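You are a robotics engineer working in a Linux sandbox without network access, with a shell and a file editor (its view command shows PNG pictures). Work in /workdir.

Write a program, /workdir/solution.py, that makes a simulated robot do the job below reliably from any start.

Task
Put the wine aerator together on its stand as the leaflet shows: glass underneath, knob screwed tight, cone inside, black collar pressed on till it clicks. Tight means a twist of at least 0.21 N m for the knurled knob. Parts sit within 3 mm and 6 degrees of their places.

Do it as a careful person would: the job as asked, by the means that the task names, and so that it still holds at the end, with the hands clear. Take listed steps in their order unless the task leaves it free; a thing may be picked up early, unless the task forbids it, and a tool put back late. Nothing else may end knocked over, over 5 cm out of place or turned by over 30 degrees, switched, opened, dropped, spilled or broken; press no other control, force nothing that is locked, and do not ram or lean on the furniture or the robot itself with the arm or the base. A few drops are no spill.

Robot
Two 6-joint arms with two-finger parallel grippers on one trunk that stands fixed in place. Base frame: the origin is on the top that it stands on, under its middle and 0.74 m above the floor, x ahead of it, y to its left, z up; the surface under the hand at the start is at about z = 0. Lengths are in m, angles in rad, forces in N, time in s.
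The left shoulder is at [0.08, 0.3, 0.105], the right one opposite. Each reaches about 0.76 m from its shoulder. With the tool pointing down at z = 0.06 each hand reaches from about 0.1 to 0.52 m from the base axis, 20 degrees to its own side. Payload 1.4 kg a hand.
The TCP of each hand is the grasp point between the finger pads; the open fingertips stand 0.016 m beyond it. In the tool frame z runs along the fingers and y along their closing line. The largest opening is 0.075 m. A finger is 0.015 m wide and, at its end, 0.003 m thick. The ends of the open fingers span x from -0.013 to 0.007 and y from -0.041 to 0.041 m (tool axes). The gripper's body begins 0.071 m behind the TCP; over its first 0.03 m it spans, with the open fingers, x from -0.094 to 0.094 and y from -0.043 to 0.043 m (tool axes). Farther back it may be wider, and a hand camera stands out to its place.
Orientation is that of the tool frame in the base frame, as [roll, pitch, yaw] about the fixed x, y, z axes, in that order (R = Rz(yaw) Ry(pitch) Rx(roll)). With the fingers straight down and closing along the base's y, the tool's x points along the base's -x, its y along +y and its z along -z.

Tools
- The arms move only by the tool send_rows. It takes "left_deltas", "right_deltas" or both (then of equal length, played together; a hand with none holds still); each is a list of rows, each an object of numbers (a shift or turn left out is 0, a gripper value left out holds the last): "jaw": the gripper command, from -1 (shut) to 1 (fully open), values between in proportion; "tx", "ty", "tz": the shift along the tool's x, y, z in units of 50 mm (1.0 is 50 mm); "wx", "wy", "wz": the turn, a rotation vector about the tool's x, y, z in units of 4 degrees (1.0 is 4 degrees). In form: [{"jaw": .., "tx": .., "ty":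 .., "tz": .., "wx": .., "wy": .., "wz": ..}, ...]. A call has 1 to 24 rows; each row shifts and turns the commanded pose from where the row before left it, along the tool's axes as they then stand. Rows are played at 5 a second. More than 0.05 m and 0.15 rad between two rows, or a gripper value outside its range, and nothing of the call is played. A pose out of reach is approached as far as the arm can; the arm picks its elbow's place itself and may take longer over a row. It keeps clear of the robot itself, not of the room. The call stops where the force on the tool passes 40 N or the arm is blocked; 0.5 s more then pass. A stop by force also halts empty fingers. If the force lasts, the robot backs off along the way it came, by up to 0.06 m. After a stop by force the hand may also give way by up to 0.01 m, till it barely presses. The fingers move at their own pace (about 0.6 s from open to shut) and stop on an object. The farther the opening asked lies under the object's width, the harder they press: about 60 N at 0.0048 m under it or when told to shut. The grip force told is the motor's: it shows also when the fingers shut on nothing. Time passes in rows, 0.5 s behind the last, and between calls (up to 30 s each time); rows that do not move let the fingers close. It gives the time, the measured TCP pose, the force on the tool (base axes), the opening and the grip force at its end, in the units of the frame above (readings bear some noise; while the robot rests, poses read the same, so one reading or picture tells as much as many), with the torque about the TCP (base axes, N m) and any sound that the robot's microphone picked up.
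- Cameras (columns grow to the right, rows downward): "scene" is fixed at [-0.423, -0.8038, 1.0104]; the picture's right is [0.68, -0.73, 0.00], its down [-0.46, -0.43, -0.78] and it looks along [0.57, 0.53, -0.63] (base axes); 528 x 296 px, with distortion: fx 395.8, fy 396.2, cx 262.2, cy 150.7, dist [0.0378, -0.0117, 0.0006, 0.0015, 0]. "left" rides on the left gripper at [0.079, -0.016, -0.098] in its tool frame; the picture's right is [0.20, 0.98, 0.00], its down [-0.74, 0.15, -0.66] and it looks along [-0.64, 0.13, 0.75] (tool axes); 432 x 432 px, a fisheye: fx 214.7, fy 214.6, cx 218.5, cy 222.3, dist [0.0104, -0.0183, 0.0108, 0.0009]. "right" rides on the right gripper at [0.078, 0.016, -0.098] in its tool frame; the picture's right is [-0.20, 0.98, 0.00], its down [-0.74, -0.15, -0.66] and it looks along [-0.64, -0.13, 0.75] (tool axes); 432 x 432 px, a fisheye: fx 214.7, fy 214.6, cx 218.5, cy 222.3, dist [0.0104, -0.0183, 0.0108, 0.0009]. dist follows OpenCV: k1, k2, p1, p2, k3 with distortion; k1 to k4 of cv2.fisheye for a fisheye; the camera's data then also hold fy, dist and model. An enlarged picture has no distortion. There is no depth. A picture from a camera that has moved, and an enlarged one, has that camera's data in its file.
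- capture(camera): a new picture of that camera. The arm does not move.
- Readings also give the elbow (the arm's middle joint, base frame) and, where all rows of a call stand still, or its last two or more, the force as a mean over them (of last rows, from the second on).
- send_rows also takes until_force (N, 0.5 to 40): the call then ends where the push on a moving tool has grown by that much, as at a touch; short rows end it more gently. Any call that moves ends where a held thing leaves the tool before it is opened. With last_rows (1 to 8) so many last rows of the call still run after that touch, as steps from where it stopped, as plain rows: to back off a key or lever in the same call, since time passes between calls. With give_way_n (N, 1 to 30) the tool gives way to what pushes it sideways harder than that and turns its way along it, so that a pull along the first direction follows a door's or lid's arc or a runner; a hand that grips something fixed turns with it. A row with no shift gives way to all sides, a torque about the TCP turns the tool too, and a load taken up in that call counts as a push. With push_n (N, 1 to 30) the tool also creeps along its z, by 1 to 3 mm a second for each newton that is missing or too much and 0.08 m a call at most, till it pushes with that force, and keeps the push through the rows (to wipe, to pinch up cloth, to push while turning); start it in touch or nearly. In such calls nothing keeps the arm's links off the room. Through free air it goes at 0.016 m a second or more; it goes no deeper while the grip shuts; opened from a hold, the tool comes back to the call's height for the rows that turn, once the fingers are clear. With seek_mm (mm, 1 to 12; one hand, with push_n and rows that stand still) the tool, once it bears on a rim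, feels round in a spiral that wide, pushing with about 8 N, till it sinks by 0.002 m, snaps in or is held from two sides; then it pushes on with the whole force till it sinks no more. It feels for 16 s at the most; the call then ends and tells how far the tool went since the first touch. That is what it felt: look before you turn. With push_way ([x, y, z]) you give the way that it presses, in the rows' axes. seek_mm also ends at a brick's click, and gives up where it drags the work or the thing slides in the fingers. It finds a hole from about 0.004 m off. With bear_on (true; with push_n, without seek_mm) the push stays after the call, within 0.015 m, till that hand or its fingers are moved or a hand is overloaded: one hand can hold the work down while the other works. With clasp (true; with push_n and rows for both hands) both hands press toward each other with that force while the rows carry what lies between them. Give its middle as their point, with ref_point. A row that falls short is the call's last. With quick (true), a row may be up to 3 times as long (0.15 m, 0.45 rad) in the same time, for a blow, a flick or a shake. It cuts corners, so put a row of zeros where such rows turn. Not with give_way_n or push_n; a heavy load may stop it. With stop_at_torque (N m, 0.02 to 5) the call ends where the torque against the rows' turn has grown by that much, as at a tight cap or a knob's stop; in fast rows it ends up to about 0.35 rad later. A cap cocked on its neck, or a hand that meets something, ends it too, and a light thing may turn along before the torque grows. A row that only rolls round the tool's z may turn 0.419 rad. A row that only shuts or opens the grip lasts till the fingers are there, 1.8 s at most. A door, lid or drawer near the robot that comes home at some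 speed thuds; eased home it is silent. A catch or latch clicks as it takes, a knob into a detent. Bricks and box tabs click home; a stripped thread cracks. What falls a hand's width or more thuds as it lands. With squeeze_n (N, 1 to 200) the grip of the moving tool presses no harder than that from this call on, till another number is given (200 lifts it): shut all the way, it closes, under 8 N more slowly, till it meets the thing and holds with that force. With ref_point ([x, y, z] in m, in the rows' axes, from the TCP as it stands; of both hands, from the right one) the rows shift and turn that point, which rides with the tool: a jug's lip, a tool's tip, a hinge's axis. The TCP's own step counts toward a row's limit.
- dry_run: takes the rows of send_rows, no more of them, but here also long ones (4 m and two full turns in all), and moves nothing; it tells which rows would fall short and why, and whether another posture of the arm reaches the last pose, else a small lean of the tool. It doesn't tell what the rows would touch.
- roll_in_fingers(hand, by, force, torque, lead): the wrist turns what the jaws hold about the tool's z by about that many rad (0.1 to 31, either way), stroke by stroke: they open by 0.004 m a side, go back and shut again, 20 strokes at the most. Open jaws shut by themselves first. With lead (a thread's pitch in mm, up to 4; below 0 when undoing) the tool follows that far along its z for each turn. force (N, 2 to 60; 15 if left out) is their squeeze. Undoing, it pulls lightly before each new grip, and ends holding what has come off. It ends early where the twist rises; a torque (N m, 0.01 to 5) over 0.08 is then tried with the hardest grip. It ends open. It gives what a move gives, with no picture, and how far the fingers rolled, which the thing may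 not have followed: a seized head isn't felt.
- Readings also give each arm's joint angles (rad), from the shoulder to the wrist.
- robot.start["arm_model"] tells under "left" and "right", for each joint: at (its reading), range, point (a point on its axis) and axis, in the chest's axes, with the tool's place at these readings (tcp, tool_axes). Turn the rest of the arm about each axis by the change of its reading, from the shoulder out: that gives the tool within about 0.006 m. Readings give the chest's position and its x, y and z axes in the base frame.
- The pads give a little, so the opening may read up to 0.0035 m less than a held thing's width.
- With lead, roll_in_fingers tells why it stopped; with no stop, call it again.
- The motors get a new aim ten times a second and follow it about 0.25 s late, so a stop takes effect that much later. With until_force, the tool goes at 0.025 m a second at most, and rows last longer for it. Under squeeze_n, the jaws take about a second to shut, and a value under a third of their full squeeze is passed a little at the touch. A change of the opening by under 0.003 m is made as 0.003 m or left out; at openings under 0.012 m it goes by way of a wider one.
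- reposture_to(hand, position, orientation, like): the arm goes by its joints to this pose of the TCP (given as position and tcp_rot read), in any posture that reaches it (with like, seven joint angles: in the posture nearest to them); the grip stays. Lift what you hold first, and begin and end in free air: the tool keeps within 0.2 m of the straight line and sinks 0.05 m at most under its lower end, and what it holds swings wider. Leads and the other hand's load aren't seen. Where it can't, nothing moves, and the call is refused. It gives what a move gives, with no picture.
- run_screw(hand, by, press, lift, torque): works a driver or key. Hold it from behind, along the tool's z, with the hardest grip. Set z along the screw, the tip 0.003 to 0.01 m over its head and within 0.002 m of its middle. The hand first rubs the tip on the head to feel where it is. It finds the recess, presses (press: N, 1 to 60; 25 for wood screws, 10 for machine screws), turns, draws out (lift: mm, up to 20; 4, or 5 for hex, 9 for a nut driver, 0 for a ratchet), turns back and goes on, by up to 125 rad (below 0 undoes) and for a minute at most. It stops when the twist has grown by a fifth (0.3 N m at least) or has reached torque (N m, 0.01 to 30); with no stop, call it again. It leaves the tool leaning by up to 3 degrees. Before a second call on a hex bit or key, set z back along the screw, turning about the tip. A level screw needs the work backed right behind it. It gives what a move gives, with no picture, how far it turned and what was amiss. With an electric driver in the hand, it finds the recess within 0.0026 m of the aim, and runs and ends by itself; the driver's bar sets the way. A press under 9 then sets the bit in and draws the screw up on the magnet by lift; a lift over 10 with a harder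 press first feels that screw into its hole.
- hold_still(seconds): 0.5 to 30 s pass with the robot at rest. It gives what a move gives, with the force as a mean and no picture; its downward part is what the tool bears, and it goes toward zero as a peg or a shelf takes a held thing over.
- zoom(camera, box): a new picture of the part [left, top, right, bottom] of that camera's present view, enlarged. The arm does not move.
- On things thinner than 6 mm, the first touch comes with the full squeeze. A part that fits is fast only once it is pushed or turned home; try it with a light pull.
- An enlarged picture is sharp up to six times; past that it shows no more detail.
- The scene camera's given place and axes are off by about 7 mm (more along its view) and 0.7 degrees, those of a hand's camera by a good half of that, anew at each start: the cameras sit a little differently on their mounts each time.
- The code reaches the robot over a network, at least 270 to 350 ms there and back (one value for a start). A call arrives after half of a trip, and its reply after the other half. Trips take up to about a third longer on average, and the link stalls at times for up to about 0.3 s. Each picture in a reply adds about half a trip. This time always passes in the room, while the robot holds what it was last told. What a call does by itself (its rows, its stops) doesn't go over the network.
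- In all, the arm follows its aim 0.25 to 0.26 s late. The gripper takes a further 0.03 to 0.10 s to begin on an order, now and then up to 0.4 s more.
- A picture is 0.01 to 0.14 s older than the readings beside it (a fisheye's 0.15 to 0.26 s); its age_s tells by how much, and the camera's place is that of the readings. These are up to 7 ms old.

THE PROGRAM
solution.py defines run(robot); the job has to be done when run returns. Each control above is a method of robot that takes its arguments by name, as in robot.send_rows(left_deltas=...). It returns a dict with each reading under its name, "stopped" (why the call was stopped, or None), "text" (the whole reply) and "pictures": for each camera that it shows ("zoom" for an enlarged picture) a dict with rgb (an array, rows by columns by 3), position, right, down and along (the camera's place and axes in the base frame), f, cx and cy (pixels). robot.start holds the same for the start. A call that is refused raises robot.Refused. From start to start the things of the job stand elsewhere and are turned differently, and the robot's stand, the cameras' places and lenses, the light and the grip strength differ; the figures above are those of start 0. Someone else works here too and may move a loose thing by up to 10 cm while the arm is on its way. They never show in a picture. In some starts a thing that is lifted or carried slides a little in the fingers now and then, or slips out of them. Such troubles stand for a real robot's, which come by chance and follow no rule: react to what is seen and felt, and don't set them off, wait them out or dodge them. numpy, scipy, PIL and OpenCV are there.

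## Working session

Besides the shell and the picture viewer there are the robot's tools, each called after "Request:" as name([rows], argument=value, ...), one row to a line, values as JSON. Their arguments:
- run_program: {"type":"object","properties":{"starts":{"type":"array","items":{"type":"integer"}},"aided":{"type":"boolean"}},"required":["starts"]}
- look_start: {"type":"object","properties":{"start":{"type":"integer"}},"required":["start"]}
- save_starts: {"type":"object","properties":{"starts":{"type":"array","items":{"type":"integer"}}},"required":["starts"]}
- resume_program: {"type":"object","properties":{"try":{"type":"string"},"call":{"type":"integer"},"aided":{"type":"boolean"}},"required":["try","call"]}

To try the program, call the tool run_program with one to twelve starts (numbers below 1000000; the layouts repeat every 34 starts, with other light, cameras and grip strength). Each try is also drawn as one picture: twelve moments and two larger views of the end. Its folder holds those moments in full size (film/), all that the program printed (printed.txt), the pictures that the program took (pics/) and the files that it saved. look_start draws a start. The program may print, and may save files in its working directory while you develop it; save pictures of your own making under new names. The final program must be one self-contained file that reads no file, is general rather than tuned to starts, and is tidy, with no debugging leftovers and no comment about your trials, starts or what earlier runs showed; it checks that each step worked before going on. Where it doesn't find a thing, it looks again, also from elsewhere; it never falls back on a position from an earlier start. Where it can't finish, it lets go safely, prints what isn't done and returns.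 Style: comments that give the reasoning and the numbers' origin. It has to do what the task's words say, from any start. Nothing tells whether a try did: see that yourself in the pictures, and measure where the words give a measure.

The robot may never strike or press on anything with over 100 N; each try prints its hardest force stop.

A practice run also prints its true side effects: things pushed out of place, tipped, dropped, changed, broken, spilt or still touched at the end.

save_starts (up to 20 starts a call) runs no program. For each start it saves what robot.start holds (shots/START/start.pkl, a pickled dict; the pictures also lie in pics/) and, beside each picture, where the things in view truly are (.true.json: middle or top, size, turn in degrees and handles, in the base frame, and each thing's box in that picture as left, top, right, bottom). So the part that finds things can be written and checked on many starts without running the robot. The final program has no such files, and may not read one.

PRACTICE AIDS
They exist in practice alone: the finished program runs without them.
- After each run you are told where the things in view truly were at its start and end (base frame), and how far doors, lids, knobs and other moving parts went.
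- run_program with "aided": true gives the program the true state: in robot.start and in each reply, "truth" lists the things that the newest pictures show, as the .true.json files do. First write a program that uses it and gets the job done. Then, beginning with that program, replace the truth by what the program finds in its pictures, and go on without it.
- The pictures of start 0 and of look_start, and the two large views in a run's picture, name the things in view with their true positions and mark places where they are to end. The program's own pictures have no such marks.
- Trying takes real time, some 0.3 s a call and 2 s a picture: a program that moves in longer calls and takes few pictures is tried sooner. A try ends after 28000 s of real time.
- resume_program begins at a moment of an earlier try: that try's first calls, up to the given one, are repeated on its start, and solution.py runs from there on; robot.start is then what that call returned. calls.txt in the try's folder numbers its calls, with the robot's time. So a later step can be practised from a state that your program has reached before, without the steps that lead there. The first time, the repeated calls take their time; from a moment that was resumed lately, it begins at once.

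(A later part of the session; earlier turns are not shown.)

```bash
cd /workdir && sed -n '/ 661 *[0-9]*s cpu\|^661 /,/^686 /p' runs/030_start1/log.txt | cut -c1-150 | head -50; grep -E "plan|rescue" runs/030_start1/log.txt | cut -c1-60 | tr '\n' ';'; for s in 3 10 2; do echo; echo == $s; grep -E "line up knob|down knob" runs/030_start$s/log.txt | cut -c18-90; done; grep -E "down glass" runs/030_start9/log.txt | cut -c18-90;  grep -E "down collar" runs/030_start2/log.txt | cut -c18-90; grep -h TEXT runs/030_start*/log.txt | cut -c12-140 | sed 's/[0-9.]\+/N/g' | sort | uniq -c | sort -rn | head
```

```text
661 1518s cpu  75 stroke True 145.6 -27 0.09
      fit375@663 left knob q=0.40 m=0.0 n=195 move [-0.1 -0.1  0.3 -0.1  0.1 -0. ] vs truth [-8. -3. -2.]
      fit376@663 left arm q=0.33 m=4.9 n=556 move [-0.2  0.3 -0.2  0.7 -0.6  0.7] vs truth [-7. -2. -2.]
      fit377@663 left column q=0.58 m=0.5 n=112 move [-0.5 -0.3 -0.2  0.   0.2 -0.1] vs truth [-8. -4. -1.]
   MOVED 664 base [0.21, -0.22, 0.03] -> [0.194, -0.213, 0.03] 50.0 68.0 tilt 0
   MOVED 664 dish [0.236, -0.189, 0.029] -> [0.209, -0.176, 0.029] 17.0 35.0 tilt 0
   MOVED 664 glass [0.239, -0.189, 0.061] -> [0.212, -0.175, 0.061] 119.0 137.0 tilt 0
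   MOVED 664 column [0.178, -0.258, 0.1] -> [0.175, -0.26, 0.1] -129.0 -112.0 tilt 0
   MOVED 664 arm [0.209, -0.22, 0.158] -> [0.192, -0.214, 0.158] 51.0 70.0 tilt 0
      fit378@665 left knob q=0.38 m=2.1 n=188 move [-3.2 -1.7 -1.1 -0.2  0.4 -0.3] vs truth [-7. -4. -3.]
      fit379@665 left arm q=0.08 m=1.5 n=307 move [-0.2  0.1 -0.5 -0.2  0.2  0.1] vs truth [10. -8. -3.]
      fit380@665 left arm q=0.33 m=5.9 n=307 move [ 0.8 -5.4 -4.2  5.4  9.8  6.7] vs truth [  8. -11.  -8.]
      fit381@665 left column q=0.19 m=0.9 n=154 move [-1.6  0.5 -0.3 -0.2  0.2 -0.5] vs truth [-5. -4. -2.]
      fit382@665 left column q=0.64 m=4.4 n=154 move [-0.5  0.7 -0.3 -0.9  0.  15.4] vs truth [-4. -2. -2.]
   TEXT 666 left hand out of reach, approached as far as the arm can: row 3 (row 3: the arm would meet the other arm; short by 0.009 m and 0.035 rad)
   TEXT 668 left hand out of reach, approached as far as the arm can: row 1 (row 1: the arm would meet the other arm; short by 0.014 m and 0.052 rad)
668 1531s cpu  77    step 20 -0.06 [0.4, 5.7, 0.1]
669 1535s cpu  77    step 10 -0.03 [0.1, 5.3, 0.5]
670 1538s cpu  77    step 0 -0.01 [-1.5, 3.9, -0.1]
671 1542s cpu  77    step -10 -0.02 [0.6, 0.4, 1.4]
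672 1546s cpu  77    step -20 -0.03 [-1.8, 3.8, 0.2]
673 1549s cpu  77    step -30 0.07 [-0.8, 2.0, 0.6]
   MOVED 674 column [0.176, -0.26, 0.1] -> [0.175, -0.259, 0.107] -113.0 -111.0 tilt 0
   MOVED 674 arm [0.194, -0.214, 0.158] -> [0.192, -0.213, 0.165] 68.0 70.0 tilt 0
674 1553s cpu  77 stroke True 145.4 -27 0.07
   MOVED 675 column [0.175, -0.259, 0.107] -> [0.175, -0.26, 0.1] -111.0 -111.0 tilt 0
   MOVED 675 arm [0.192, -0.213, 0.165] -> [0.193, -0.214, 0.158] 70.0 70.0 tilt 0
      fit383@676 left knob q=0.45 m=0.4 n=179 move [1.9 0.1 1.3 0.2 0.3 0.1] vs truth [-2. -1. -0.]
      fit384@676 left arm q=0.13 m=7.5 n=345 move [-3.9 -4.5  0.6  0.1 -0.3 -3.7] vs truth [-4. -9. -9.]
      fit385@676 left arm q=0.35 m=4.3 n=345 move [ -0.9   1.5   3.3  -0.5 -11.4  -1.8] vs truth [-4. -2. -3.]
      fit386@676 left column q=0.72 m=0.0 n=64 move [-0.1  0.  -0.   0.   0.1  0.5] vs truth [-4. -2. -2.]
   TEXT 677 left hand out of reach, approached as far as the arm can: row 11 (row 11: the arm would meet the other arm; short by 0.007 m and 0.07 rad)
      fit387@678 left knob q=0.45 m=2.2 n=190 move [-2.9 -2.4 -0.9  0.3  0.2 -0.4] vs truth [-6. -3. -3.]
      fit388@678 left arm q=0.39 m=0.6 n=301 move [ 0.3  0.5  0.1 -0.1 -0.2  0.4] vs truth [-4. -2. -3.]
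      fit389@678 left column q=0.71 m=0.3 n=107 move [-0.3  0.3  0.1  0.1 -0.   0.4] vs truth [-5. -2. -2.]
   TEXT 679 left hand out of reach, approached as far as the arm can: row 1 (row 1: the arm would meet the other arm; short by 0.013 m and 0.052 rad)
Trouble: the fingers shut to 0 mm on the knob
682 1569s cpu  78 seated? knob [ 0.1  0.3 -7.8] [-0. -0.  0.]
      fit390@685 left knob q=0.41 m=0.3 n=408 move [ 1.2  1.3 -0.3  0.   0.   0. ] vs truth [-2. -1. -2.]
      fit391@687 left knob q=0.45 m=0.9 n=508 move [-1.  -0.1  0.3 -0.1 -0.  -0.2] vs truth [-4. -1. -2.]
      fit392@689 left knob q=0.43 m=0.7 n=452 move [ 0.9  0.4  0.2 -0.1  0.   0.1] vs truth [-3. -0. -2.]
      fit393@691 left knob q=0.43 m=0.5 n=505 move [ 0.2  0.3 -0.1 -0.1  0.   0. ] vs truth [-3. -0. -2.]
      fit394@693 left knob q=0.41 m=1.7 n=512 move [ 0.5  0.2  0.3 -0.1  0.   0.1] vs truth [-3. -0. -2.]
      fit395@695 left knob q=0.42 m=0.3 n=242 move [-0.3 -0.  -0.2  0.   0.1 -0.1] vs truth [-4. -1. -2.]
      fit396@695 left arm q=0.45 m=0.8 n=462 move [-0.2  0.6  0.1  0.2  0.1  0.6] vs truth [-5. -0. -3.]
      fit397@695 left column q=0.79 m=0.5 n=103 move [-0.1 -0.  -0.3 -0.1 -0.  -0.3] vs truth [-4. -2. -2.]
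      fit398@697 left knob q=0.44 m=0.3 n=206 move [ 0.5 -0.5 -0.6  0.1 -0.1  0.1] vs truth [-3. -1. -2.]
      fit399@697 left arm q=0.42 m=1.2 n=316 move [-0.1 -0.1  0.2  0.3 -0.2  0.3] vs truth [-5. -1. -2.]
      fit400@697 left column q=0.80 m=0.8 n=119 move [-0.2 -0.6 -0.2 -0.   0.  -0.2] vs truth [-4. -3. -2.]
700 1611s cpu  79    step 20 0.21 [-1.3, 1.8, 4.4]
 91   44s cpu  11 rescue sieve;114  136s cpu  15 plan dish 1.4 right False;132  160s cpu  18 plan dish 2.1 right False;160  230s cpu  22 plan glass 3.4 right False;194  314s cpu  27 plan column 15.8 left True;216  387s cpu  29 plan column 4.8 left False;252  473s cpu  35 plan arm 8.7 right False;286  566s cpu  41 plan knob 1.3 left False;719 1649s cpu  82 plan body 0.9 left False;755 1730s cpu  86 plan cone 0.8 left False;791 1810s cpu  90 plan collar 1.0 left False;826 1903s cpu  94 plan sieve 0.8 left False;
== 3
 line up knob [ 1.  -1.  -1.1] [ 0.1  0.2 -0.1]
 line up knob [3.6 3.3 0.6] [-0.7  0.8  1.1]
 line up knob [ 0.8  0.4 -0.4] [ 0.   0.2 -1. ]
 line up knob [-0.1 -0.6 -0. ] [ 0.1 -0.1 -0.1]
 down knob -0.5 [0.5 1.5 7.8] [ 1.3 -0.3  0.1]
 line up knob [0.  0.8 0.2] [ 0.3 -0.4  0. ]
 down knob -0.5 [1.7 3.4 7.9] [ 1.6 -0.4 -0.1]
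 line up knob [-0.7  0.4  0.1] [ 0.2 -0.1 -0.2]
 down knob -0.5 [1.9 2.6 7.8] [ 1.5 -0.4 -0.2]
 line up knob [-1.7 -1.7 -0.1] [-0.1 -1.9 -0.7]
 line up knob [ 1.1 -0.6  0.6] [0.3 0.7 0.4]
 line up knob [ 0.5 -0.3 -0.3] [ 0.2  0.2 -0.1]
 down knob -0.5 [0.5 0.6 2.3] [ 0.4 -0.1 -0. ]

== 10
 line up knob [ 1.3 -0.4  1.9] [-0.3 -0.1  0.1]
 line up knob [ 0.7 -0.7  1.4] [-0.2 -0.2  0. ]
 line up knob [-0.8  0.4 -1.3] [ 0.   0.2 -0.1]
 line up knob [-0.  -0.7  0.2] [-0.1  0.1  0.1]
 down knob -0.5 [ 2.1 -1.2  6.2] [-1.2 -0.9  0.3]
 line up knob [-0.4  0.1 -0.9] [ 0.1  0.  -0.1]
 down knob -0.5 [ 1.3 -1.4  6. ] [-1.  -0.7 -0. ]
 line up knob [ 0.  -0.2  0.4] [-0.1 -0.1 -0. ]
 down knob -0.5 [ 0.9 -1.   6. ] [-1.1 -1.1 -0. ]
 line up knob [ 0.7 -1.   0.8] [-0.1 -0.2  0.1]
 line up knob [-0.5 -0.3 -0.2] [0.  0.1 0. ]
 down knob -0.5 [-0.3  0.5  2.2] [-0.3 -0.3 -0.1]

== 2
 line up knob [ 2.3 -0.3 -0.2] [ 0.1  0.6 -0. ]
 line up knob [ 0.4 -1.3 -0.8] [ 0.  0. -0.]
 line up knob [-0.4  0.2 -1.5] [0.1 0.2 0.1]
 down knob -0.5 [ 3.  -1.3  6.6] [-0.9 -1.2  0.1]
 line up knob [ 0.  -0.9 -2.4] [0.1 0.4 0.1]
 line up knob [0.2 0.7 1.8] [-0.1 -0.2 -0.1]
 down knob -0.5 [-0.8  0.5  1.7] [-0.2 -0.2  0.2]
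 down glass 6.0 [ 0.9 -0.2  9.3] [-0.3  0.   0.2]
 down glass 6.0 [ 0.7 -0.1  4.9] [-0.1  0.1  0. ]
 down glass -0.5 [ 0.5 -2.8  2.2] [-0.5 -0.4 -0.1]
 down glass 6.0 [0.1 1.7 5.6] [0.3 0.2 0. ]
 down glass -0.5 [0.7 0.9 2.8] [-0.3 -0.   0.1]
 down collar -0.5 [ 3.5 -3.6  8.5] [-1.7 -1.5  0. ]
 down collar -0.5 [ 0.5 -0.3  0.6] [-0.3 -0.3 -0. ]
     19  right hand out of reach, approached as far as the arm can: row N (row N: the arm would meet the robot's body; short by N m a
      9  heard: snap
      3  left hand out of reach, approached as far as the arm can: row N (row N: the arm would meet the robot's body; short by N m an
      3  left hand out of reach, approached as far as the arm can: row N (row N: the arm would meet the other arm; short by N m and N
      1  left hand out of reach, approached as far as the arm can: row N (row N: the arm would meet the other arm; short by N m and
      1  heard: thud | stopped in row N (right hand): the held thing left the tool; the commanded pose is now the measured one
```

```bash
cd /workdir && sed -n '/plan knob/,$p' runs/030_start11/log.txt | cut -c1-200 | head -20; grep -E "TEXT" runs/030_start{1,2,3,5,6,7,8,9,10}/log.txt | grep -v snap | cut -c10-190 | head -20
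```

```text
266  516s cpu  36 plan knob 0.6 right False
      fit134@270 right knob q=0.39 m=0.8 n=412 move [ 2.2  0.8  0.6  0.4  0.1 -0.1] vs truth [3. 4. 1.]
      fit135@272 right knob q=0.40 m=0.2 n=502 move [ 0.   0.2 -0.   0.2  0.  -0. ] vs truth [ 2.  4. -0.]
      fit136@274 right knob q=0.39 m=0.5 n=543 move [-0.4  0.7  0.5  0.2  0.   0. ] vs truth [2. 4. 0.]
      fit137@276 right knob q=0.41 m=4.4 n=583 move [-1.1  0.7 -0.   0.  -0.1  0.1] vs truth [ 1.  4. -0.]
      fit138@278 right knob q=0.41 m=1.0 n=592 move [-0.1  0.5  0.   0.   0.   0. ] vs truth [ 2.  4. -0.]
      fit139@281 right knob q=0.56 m=1.1 n=460 move [ 0.6  0.7 -1.4  0.2  0.3 -0. ] vs truth [2. 3. 0.]
   TEXT 282 heard: thud | stopped in row 9 (right hand): the held thing left the tool; the commanded pose is now the measured one
Trouble: the right arm stopped: stopped in row 9 (right hand): the held thing left the tool; the commanded pose is now the measured one
   LOST knob last [0.452 0.109 0.137] [0.209, 0.324, 0.016] -48.0 90 [-0.006, 0.039]
287  559s cpu  38 DONE ['dish', 'glass', 'column', 'arm']
Traceback (most recent call last):
  File "solution.py", line 1810, in logged
    try: f()
         ~^^
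  File "solution.py", line 1819, in f
    try: j.work()
         ~~~~~~^^
  File "solution.py", line 1664, in work
    self.find_lost()
start1/log.txt:   TEXT 666 left hand out of reach, approached as far as the arm can: row 3 (row 3: the arm would meet the other arm; short by 0.009 m and 0.035 rad)
start1/log.txt:   TEXT 668 left hand out of reach, approached as far as the arm can: row 1 (row 1: the arm would meet the other arm; short by 0.014 m and 0.052 rad)
start1/log.txt:   TEXT 677 left hand out of reach, approached as far as the arm can: row 11 (row 11: the arm would meet the other arm; short by 0.007 m and 0.07 rad)
start1/log.txt:   TEXT 679 left hand out of reach, approached as far as the arm can: row 1 (row 1: the arm would meet the other arm; short by 0.013 m and 0.052 rad)
start7/log.txt:   TEXT 646 right hand out of reach, approached as far as the arm can: row 6 (row 6: the arm would meet the robot's body; short by 0.005 m and 0.017 rad)
start9/log.txt:   TEXT 129 left hand out of reach, approached as far as the arm can: row 3 (row 3: the arm would meet the robot's body; short by 0.004 m and 0.0 rad)
start9/log.txt:   TEXT 131 left hand out of reach, approached as far as the arm can: row 1 (row 1: the arm would meet the robot's body; short by 0.011 m and 0.017 rad)
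start9/log.txt:   TEXT 133 left hand out of reach, approached as far as the arm can: row 1 (row 1: the arm would meet the robot's body; short by 0.011 m and 0.017 rad)
```

```bash
cd /workdir && ls && wc -l src/*.py exp/*.py && cat mk.sh
```

```text
dev.py
dims.py
exp
fing.py
fv.py
lay.py
mk.sh
mock.py
pics
rel.py
runs
sheet.py
shots
solution.py
src
st.py
start0
survey.py
t.py
t10.py
t11.py
t12.py
t13.py
t14.py
t15.py
t16.py
t2.py
t3.py
t4.py
t5.py
t6.py
t7.py
t8.py
t9.py
tmp
   103 src/belief.py
    87 src/body.py
    43 src/cam.py
    46 src/find.py
   169 src/fit.py
   367 src/job.py
   122 src/kin.py
    21 src/parts.py
   323 src/plan.py
   210 src/rig.py
   118 src/shape.py
    75 src/spec.py
    49 exp/common.py
    21 exp/e1.py
    26 exp/e10.py
    25 exp/e11.py
     7 exp/e12.py
    24 exp/e2.py
    16 exp/e3.py
    18 exp/e4.py
    18 exp/e5.py
    27 exp/e6.py
    32 exp/e7.py
    19 exp/e8.py
    15 exp/e9.py
   121 exp/harness.py
     9 exp/util.py
  2111 total
#!/bin/bash
# usage: mk.sh [exp files...]  -> solution.py (core + dev files)
cat src/{kin,cam,shape,parts,body,spec,fit,belief,plan,rig,find,job}.py "$@" > solution.py
```

```bash
cd /workdir && cat src/kin.py src/cam.py src/shape.py
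```

```text
import collections
import contextlib
import copy
import dataclasses
import functools
import itertools

import cv2
import numpy as np
from scipy.sparse.csgraph import dijkstra
from scipy.spatial import ConvexHull
from scipy.spatial.transform import Rotation

UP = np.array([0.0, 0.0, 1.0])

def unit(v):
    v = np.asarray(v, float)
    return v / np.maximum(np.linalg.norm(v, axis=-1, keepdims=True), 1e-12)

def rot(v):
    return Rotation.from_rotvec(v).as_matrix()

def rotvec(R):
    return Rotation.from_matrix(R).as_rotvec()

def pose(R=np.eye(3), p=(0, 0, 0)):
    R, p = np.asarray(R, float), np.asarray(p, float)
    T = np.zeros(np.broadcast_shapes(R.shape[:-2], p.shape[:-1]) + (4, 4))
    T[..., :3, :3], T[..., :3, 3], T[..., 3, 3] = R, p, 1
    return T

def inv(T):
    Rt = np.swapaxes(T[..., :3, :3], -1, -2)
    return pose(Rt, -(Rt @ T[..., :3, 3:])[..., 0])

def apply(T, P):
    return np.asarray(P) @ np.swapaxes(T[..., :3, :3], -1, -2) + (T[:3, 3] if T.ndim == 2 else T[..., None, :3, 3])

def turn(axis, a):
    a = np.asarray(a, float)
    i, j = (axis + 1) % 3, (axis + 2) % 3
    T = np.zeros(a.shape + (4, 4))
    T[..., axis, axis] = T[..., 3, 3] = 1
    T[..., i, i] = T[..., j, j] = np.cos(a)
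    T[..., j, i] = np.sin(a)
    T[..., i, j] = -np.sin(a)
    return T

def shift(x=0.0, y=0.0, z=0.0):
    return pose(p=(x, y, z))

SIDE = {"left": 1, "right": -1}
OTHER = {"left": "right", "right": "left"}
UPPER, FORE, FORE_UP, WRIST = 0.264, 0.245, 0.06, 0.0739
TCP_OFF = np.array([0.044, 0.0, 0.1662])
Q_LOW = np.array([-2.583, -1.536, 0.035, -1.536, -1.536, -2.059])
Q_HIGH = np.array([3.019, 2.059, 3.054, 1.536, 1.536, 2.059])

def links(hand, q):
    q = np.asarray(q, float)
    s = SIDE[hand]
    a = shift(0.06, 0.3 * s, 0.105) @ turn(2, -s * q[..., 0]) @ shift(0.02) @ turn(1, q[..., 1])
    b = a @ shift(z=UPPER) @ turn(1, q[..., 2])
    c = b @ shift(-FORE_UP, 0, FORE) @ turn(1, q[..., 3])
    d = c @ shift(z=WRIST) @ turn(0, -s * q[..., 4])
    e = d @ turn(2, -s * q[..., 5]) @ pose(p=TCP_OFF)
    return a, b, c, d, e

def fk(hand, q):
    return links(hand, q)[-1]

def ik(hand, T):
    s = SIDE[hand]
    R = T[..., :3, :3]
    w = T[..., :3, 3] - R @ TCP_OFF - [0.06, 0.3 * s, 0.105]
    yaw = np.arctan2(w[..., 1], w[..., 0])
    R = turn(2, -yaw)[..., :3, :3] @ R
    side = -np.arcsin(np.clip(R[..., 1, 2], -1, 1))
    pitch = np.arctan2(R[..., 0, 2], R[..., 2, 2]) % (2 * np.pi)
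    roll = np.arctan2(R[..., 1, 0], R[..., 1, 1])
    r = np.hypot(w[..., 0], w[..., 1]) - 0.02 - WRIST * np.sin(pitch)
    z = w[..., 2] - WRIST * np.cos(pitch)
    fore = np.hypot(FORE, FORE_UP)
    c = (r * r + z * z - UPPER ** 2 - fore ** 2) / (2 * UPPER * fore)
    bend = np.arccos(np.clip(c, -1, 0.98))
    q1 = np.arctan2(r, z) - np.arctan2(fore * np.sin(bend), UPPER + fore * np.cos(bend))
    q2 = bend + np.arctan2(FORE_UP, FORE)
    q = np.stack([-s * yaw, q1, q2, pitch - q1 - q2, -s * side, -s * roll], -1)
    margin = np.minimum(q - Q_LOW, Q_HIGH - q).min(-1)
    return q, np.minimum(margin, np.where(c < 0.98, bend - 0.35, 0.83 - c))

def read_pose(r, hand):
    return pose(Rotation.from_euler("xyz", r[hand + "_tcp_rot"]).as_matrix(), r[hand + "_position"])

def read_joints(r, hand):
    return np.array(r[hand + "_joint angles"])[[0, 1, 3, 4, 5, 6]] - [0, 0, 0, 0, np.pi / 2, 0]

def skew(p):
    return np.cross(np.eye(3), p)

def joint_twists(hand, q):
    a, b, c, d, _ = links(hand, q)
    s = SIDE[hand]
    axes = np.array([-s * UP, a[:3, 1], b[:3, 1], c[:3, 1], -s * d[:3, 0], -s * d[:3, 2]])
    points = np.array([[0.06, 0.3 * s, 0], a[:3, 3], b[:3, 3], c[:3, 3], d[:3, 3], d[:3, 3]])
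    return np.c_[np.cross(points, axes), axes].T

def own_twists(T):
    R = T[:3, :3]
    return np.block([[R, skew(T[:3, 3]) @ R], [np.zeros((3, 3)), R]])

def about(p):
    return np.block([[np.eye(3), -skew(p)], [np.zeros((3, 3)), np.eye(3)]])

def between(A, B):
    return np.r_[B[:3, 3] - A[:3, 3], rotvec(B[:3, :3] @ A[:3, :3].T)]

def line(A, B, step, angle=0.1):
    d = between(A, B)
    n = int(max(1, np.ceil(np.linalg.norm(d[:3]) / step), np.ceil(np.linalg.norm(d[3:]) / angle)))
    u = np.arange(1, n + 1)[:, None] / n
    return pose(rot(u * d[3:]) @ A[:3, :3], A[:3, 3] + u * d[:3])

class View:
    def __init__(self, pic):
        self.rgb = pic["rgb"]
        self.T = pose(Rotation.from_matrix(np.array([pic["right"], pic["down"], pic["along"]]).T).as_matrix(), pic["position"])
        self.f = np.array([pic["f"], pic.get("fy", pic["f"])])
        self.c = np.array([pic["cx"], pic["cy"]])
        self.model = pic.get("model")
        self.dist = pic.get("dist")
        self.size = np.array(self.rgb.shape[1::-1])

    def pixels(self, P):
        x, y, z = P[..., 0], P[..., 1], P[..., 2]
        if self.model == "fisheye":
            k, r = self.dist, np.hypot(x, y) + 1e-12
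            t = np.minimum(np.arctan2(r, z), 1.5)
            s = t * (1 + t * t * (k[0] + t * t * (k[1] + t * t * (k[2] + t * t * k[3])))) / r
            x, y = x * s, y * s
        else:
            z = np.maximum(z, 1e-3)
            x, y = x / z, y / z
            if self.model == "radial":
                k, r2 = self.dist, np.minimum(x * x + y * y, 2.0)
                s = 1 + r2 * (k[0] + r2 * (k[1] + r2 * k[4]))
                x, y = x * s + 2 * k[2] * x * y + k[3] * (r2 + 2 * x * x), y * s + k[2] * (r2 + 2 * y * y) + 2 * k[3] * x * y
        return np.stack([x * float(self.f[0]) + float(self.c[0]), y * float(self.f[1]) + float(self.c[1])], -1)

    def project(self, P):
        return self.pixels((np.asarray(P) - self.T[:3, 3]) @ self.T[:3, :3])

    def box(self, P):
        """The pixel box to enlarge so as to see the points P. A fisheye's enlargement spans the box's straightened corners."""
        C = (P - self.T[:3, 3]) @ self.T[:3, :3]
        flat = np.clip(C[:, :2] / np.maximum(C[:, 2:], 0.01), -1.5, 1.5)
        middle = (flat.min(0) + flat.max(0)) / 2
        half = self.size / self.f * max((np.ptp(flat, axis=0) * self.f / self.size).max(), 1 / 6) / 2
        if half.max() > 0.8:
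            return None
        t, o = np.linspace(-1, 1, 9), np.ones(9)
        left, top, right, bottom = (self.pixels(np.c_[middle + half * np.c_[x, y], o]) for x, y in ((-o, t), (t, -o), (o, t), (t, o)))
        low = np.clip([left[:, 0].max(), top[:, 1].max()], 0, self.size - 24)
        high = np.clip([right[:, 0].min(), bottom[:, 1].min()], low + 24, self.size)
        return [*low.tolist(), *high.tolist()]

def edge_points(a, b, step, weight):
    n = max(1, int(round(np.linalg.norm(b - a) / step)))
    t = (np.arange(n)[:, None] + 0.5) / n
    return np.c_[a + t * (b - a), np.tile(unit(b - a), (n, 1)), np.full(n, weight)]


class Lathe:
    CELL = 0.00025

    def __init__(self, profile, at=(0, 0, 0), box=None):
        p = np.array([(*v, 1)[:3] for v in profile], float)
        self.rz, self.weight = p[:, :2] / 1000, p[:, 2]
        self.at = np.array(at) / 1000
        self.box = None if box is None else np.array(box) / 1000
        self.table = None

    def raster(self):
        self.cell = max(self.CELL, np.ptp(self.rz, axis=0).max() / 800)
        self.low, self.high = np.array([0, self.rz[:, 1].min() - 0.002]), self.rz.max(0) + 0.002
        grid = np.stack(np.meshgrid(*[np.arange(a, b + self.cell, self.cell) for a, b in zip(self.low, self.high)], indexing="ij"), -1)
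        poly = np.where((self.rz[:, :1] == 0) & (np.arange(2) == 0), -1.0, self.rz)
        poly = np.array([q for a, b, c in zip(self.rz, poly, np.roll(self.rz, 1, 0)) for q in ((a,) if a[0] else (b, a) if c[0] == 0 else (a, b))])
        dist, inside = np.full(grid.shape[:2], np.inf), np.zeros(grid.shape[:2], bool)
        for a, b in zip(poly, np.roll(poly, -1, 0)):
            t = np.clip((grid - a) @ (b - a) / max((b - a) @ (b - a), 1e-12), 0, 1)
            dist = np.minimum(dist, np.linalg.norm(grid - a - t[..., None] * (b - a), axis=-1))
            if a[1] != b[1]:
                cut = a[0] + (grid[..., 1] - a[1]) * (b[0] - a[0]) / (b[1] - a[1])
                inside ^= ((a[1] > grid[..., 1]) != (b[1] > grid[..., 1])) & (grid[..., 0] < cut)
        self.table = np.where(inside, -dist, dist).astype(np.float32)

    def distance(self, P):
        if self.table is None:
            self.raster()
        x, y, z = P[..., 0] - self.at[0], P[..., 1] - self.at[1], P[..., 2] - self.at[2]
        r = np.hypot(x, y) if self.box is None else np.maximum(np.maximum(abs(x) - self.box[0], abs(y) - self.box[1]), 0)
        rc, zc = np.minimum(r, self.high[0]), np.clip(z, self.low[1], self.high[1])
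        d = self.table[(rc / self.cell + 0.5).astype(int), ((zc - self.low[1]) / self.cell + 0.5).astype(int)]
        out = np.hypot(r - rc, z - zc)
        return np.where(out > 0, np.hypot(d, out), d)

    def edges(self, eye, step):
        """Points, directions and weights of the creases and, seen from eye, the outlines."""
        out = []

        def corners(r, z):
            return np.c_[np.array([[1, 1], [-1, 1], [-1, -1], [1, -1]]) * (self.box + r), np.full(4, z)]

        x, y, height = eye - self.at
        for (r, z), w, (r2, z2), w2 in zip(self.rz, self.weight, np.roll(self.rz, -1, 0), np.roll(self.weight, -1)):
            if r == 0:
                continue
            if self.box is not None:
                c = corners(r, z)
                for a, b, e in zip(c, np.roll(c, -1, 0), corners(r2, z2)):
                    if w:
                        out.append(edge_points(a, b, step, w))
                    if r2 and abs(z2 - z) > 0.0045:
                        out.append(edge_points(a, e, step, max(w, w2)))
                continue
            if w:
                t = np.linspace(0, 2 * np.pi, max(8, int(2 * np.pi * r / step)), endpoint=False)
                o = np.ones_like(t)
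                out.append(np.c_[r * np.cos(t), r * np.sin(t), z * o, -np.sin(t), np.cos(t), 0 * o, w * o])
            if z2 > z + 0.0035:
                c = (r + (r2 - r) / (z2 - z) * (height - z)) / max(np.hypot(x, y), 1e-6)
                for t in np.arctan2(y, x) + np.array([-1, 1]) * np.arccos(np.clip(c, -1, 1)):
                    way = np.array([np.cos(t), np.sin(t), 0])
                    out.append(edge_points(r * way + z * UP, r2 * way + z2 * UP, step, float(abs(c) < 1)))
        out = np.vstack(out)
        out[:, :3] += self.at
        return out

    def corners(self):
        r = self.rz[:, 0].max() + (np.zeros(2) if self.box is None else self.box)
        return self.at + np.array([[-r[0], -r[1], self.rz[:, 1].min()], [r[0], r[1], self.rz[:, 1].max()]])


class Shape:
    def __init__(self, *solids, clear=False):
        self.solids, self.clear = solids, clear
        c = np.vstack([s.corners() for s in solids])
        self.low, self.high = c.min(0), c.max(0)
        self.middle, self.radius = (self.low + self.high) / 2, np.linalg.norm(self.high - self.low) / 2

    def distance(self, P):
        return np.min([s.distance(P) for s in self.solids], 0)

    def edges(self, eye, step):
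        return np.vstack([s.edges(eye, step) for s in self.solids])

    def hides(self, P, eye, slack=-0.0003):
        """Which points lie behind this shape, by marching along the rays to the eye."""
        hidden = np.zeros(len(P), bool)
        way = unit(eye - P)
        mid = ((self.middle - P) * way).sum(1)
        half = np.sqrt(np.maximum((self.radius + 0.005) ** 2 - ((self.middle - P) ** 2).sum(1) + mid ** 2, 0))
        t, end = np.maximum(mid - half, 0), np.minimum(mid + half, np.linalg.norm(eye - P, axis=1))
        live = np.nonzero(t < end)[0]
        while len(live):
            steps = t[live, None] + np.arange(6) * 0.0012
            d = self.distance(P[live, None] + steps[..., None] * way[live, None])
            hidden[live] = (d < slack).any(1)
            t[live] = steps[:, -1] + np.maximum(d[:, -1] - slack, 0.0012)
            live = live[~hidden[live] & (t[live] < end[live])]
        return hidden

    def skin(self):
        """Some points that span the surface."""
        P = self.edges(np.array([1.0, 0, 0]), 0.004)[:, :3]
        picked = [0]
        gap = np.linalg.norm(P - P[0], axis=1)
        while len(picked) < 40:
            picked.append(gap.argmax())
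            gap = np.minimum(gap, np.linalg.norm(P - P[picked[-1]], axis=1))
        return P[picked]
```

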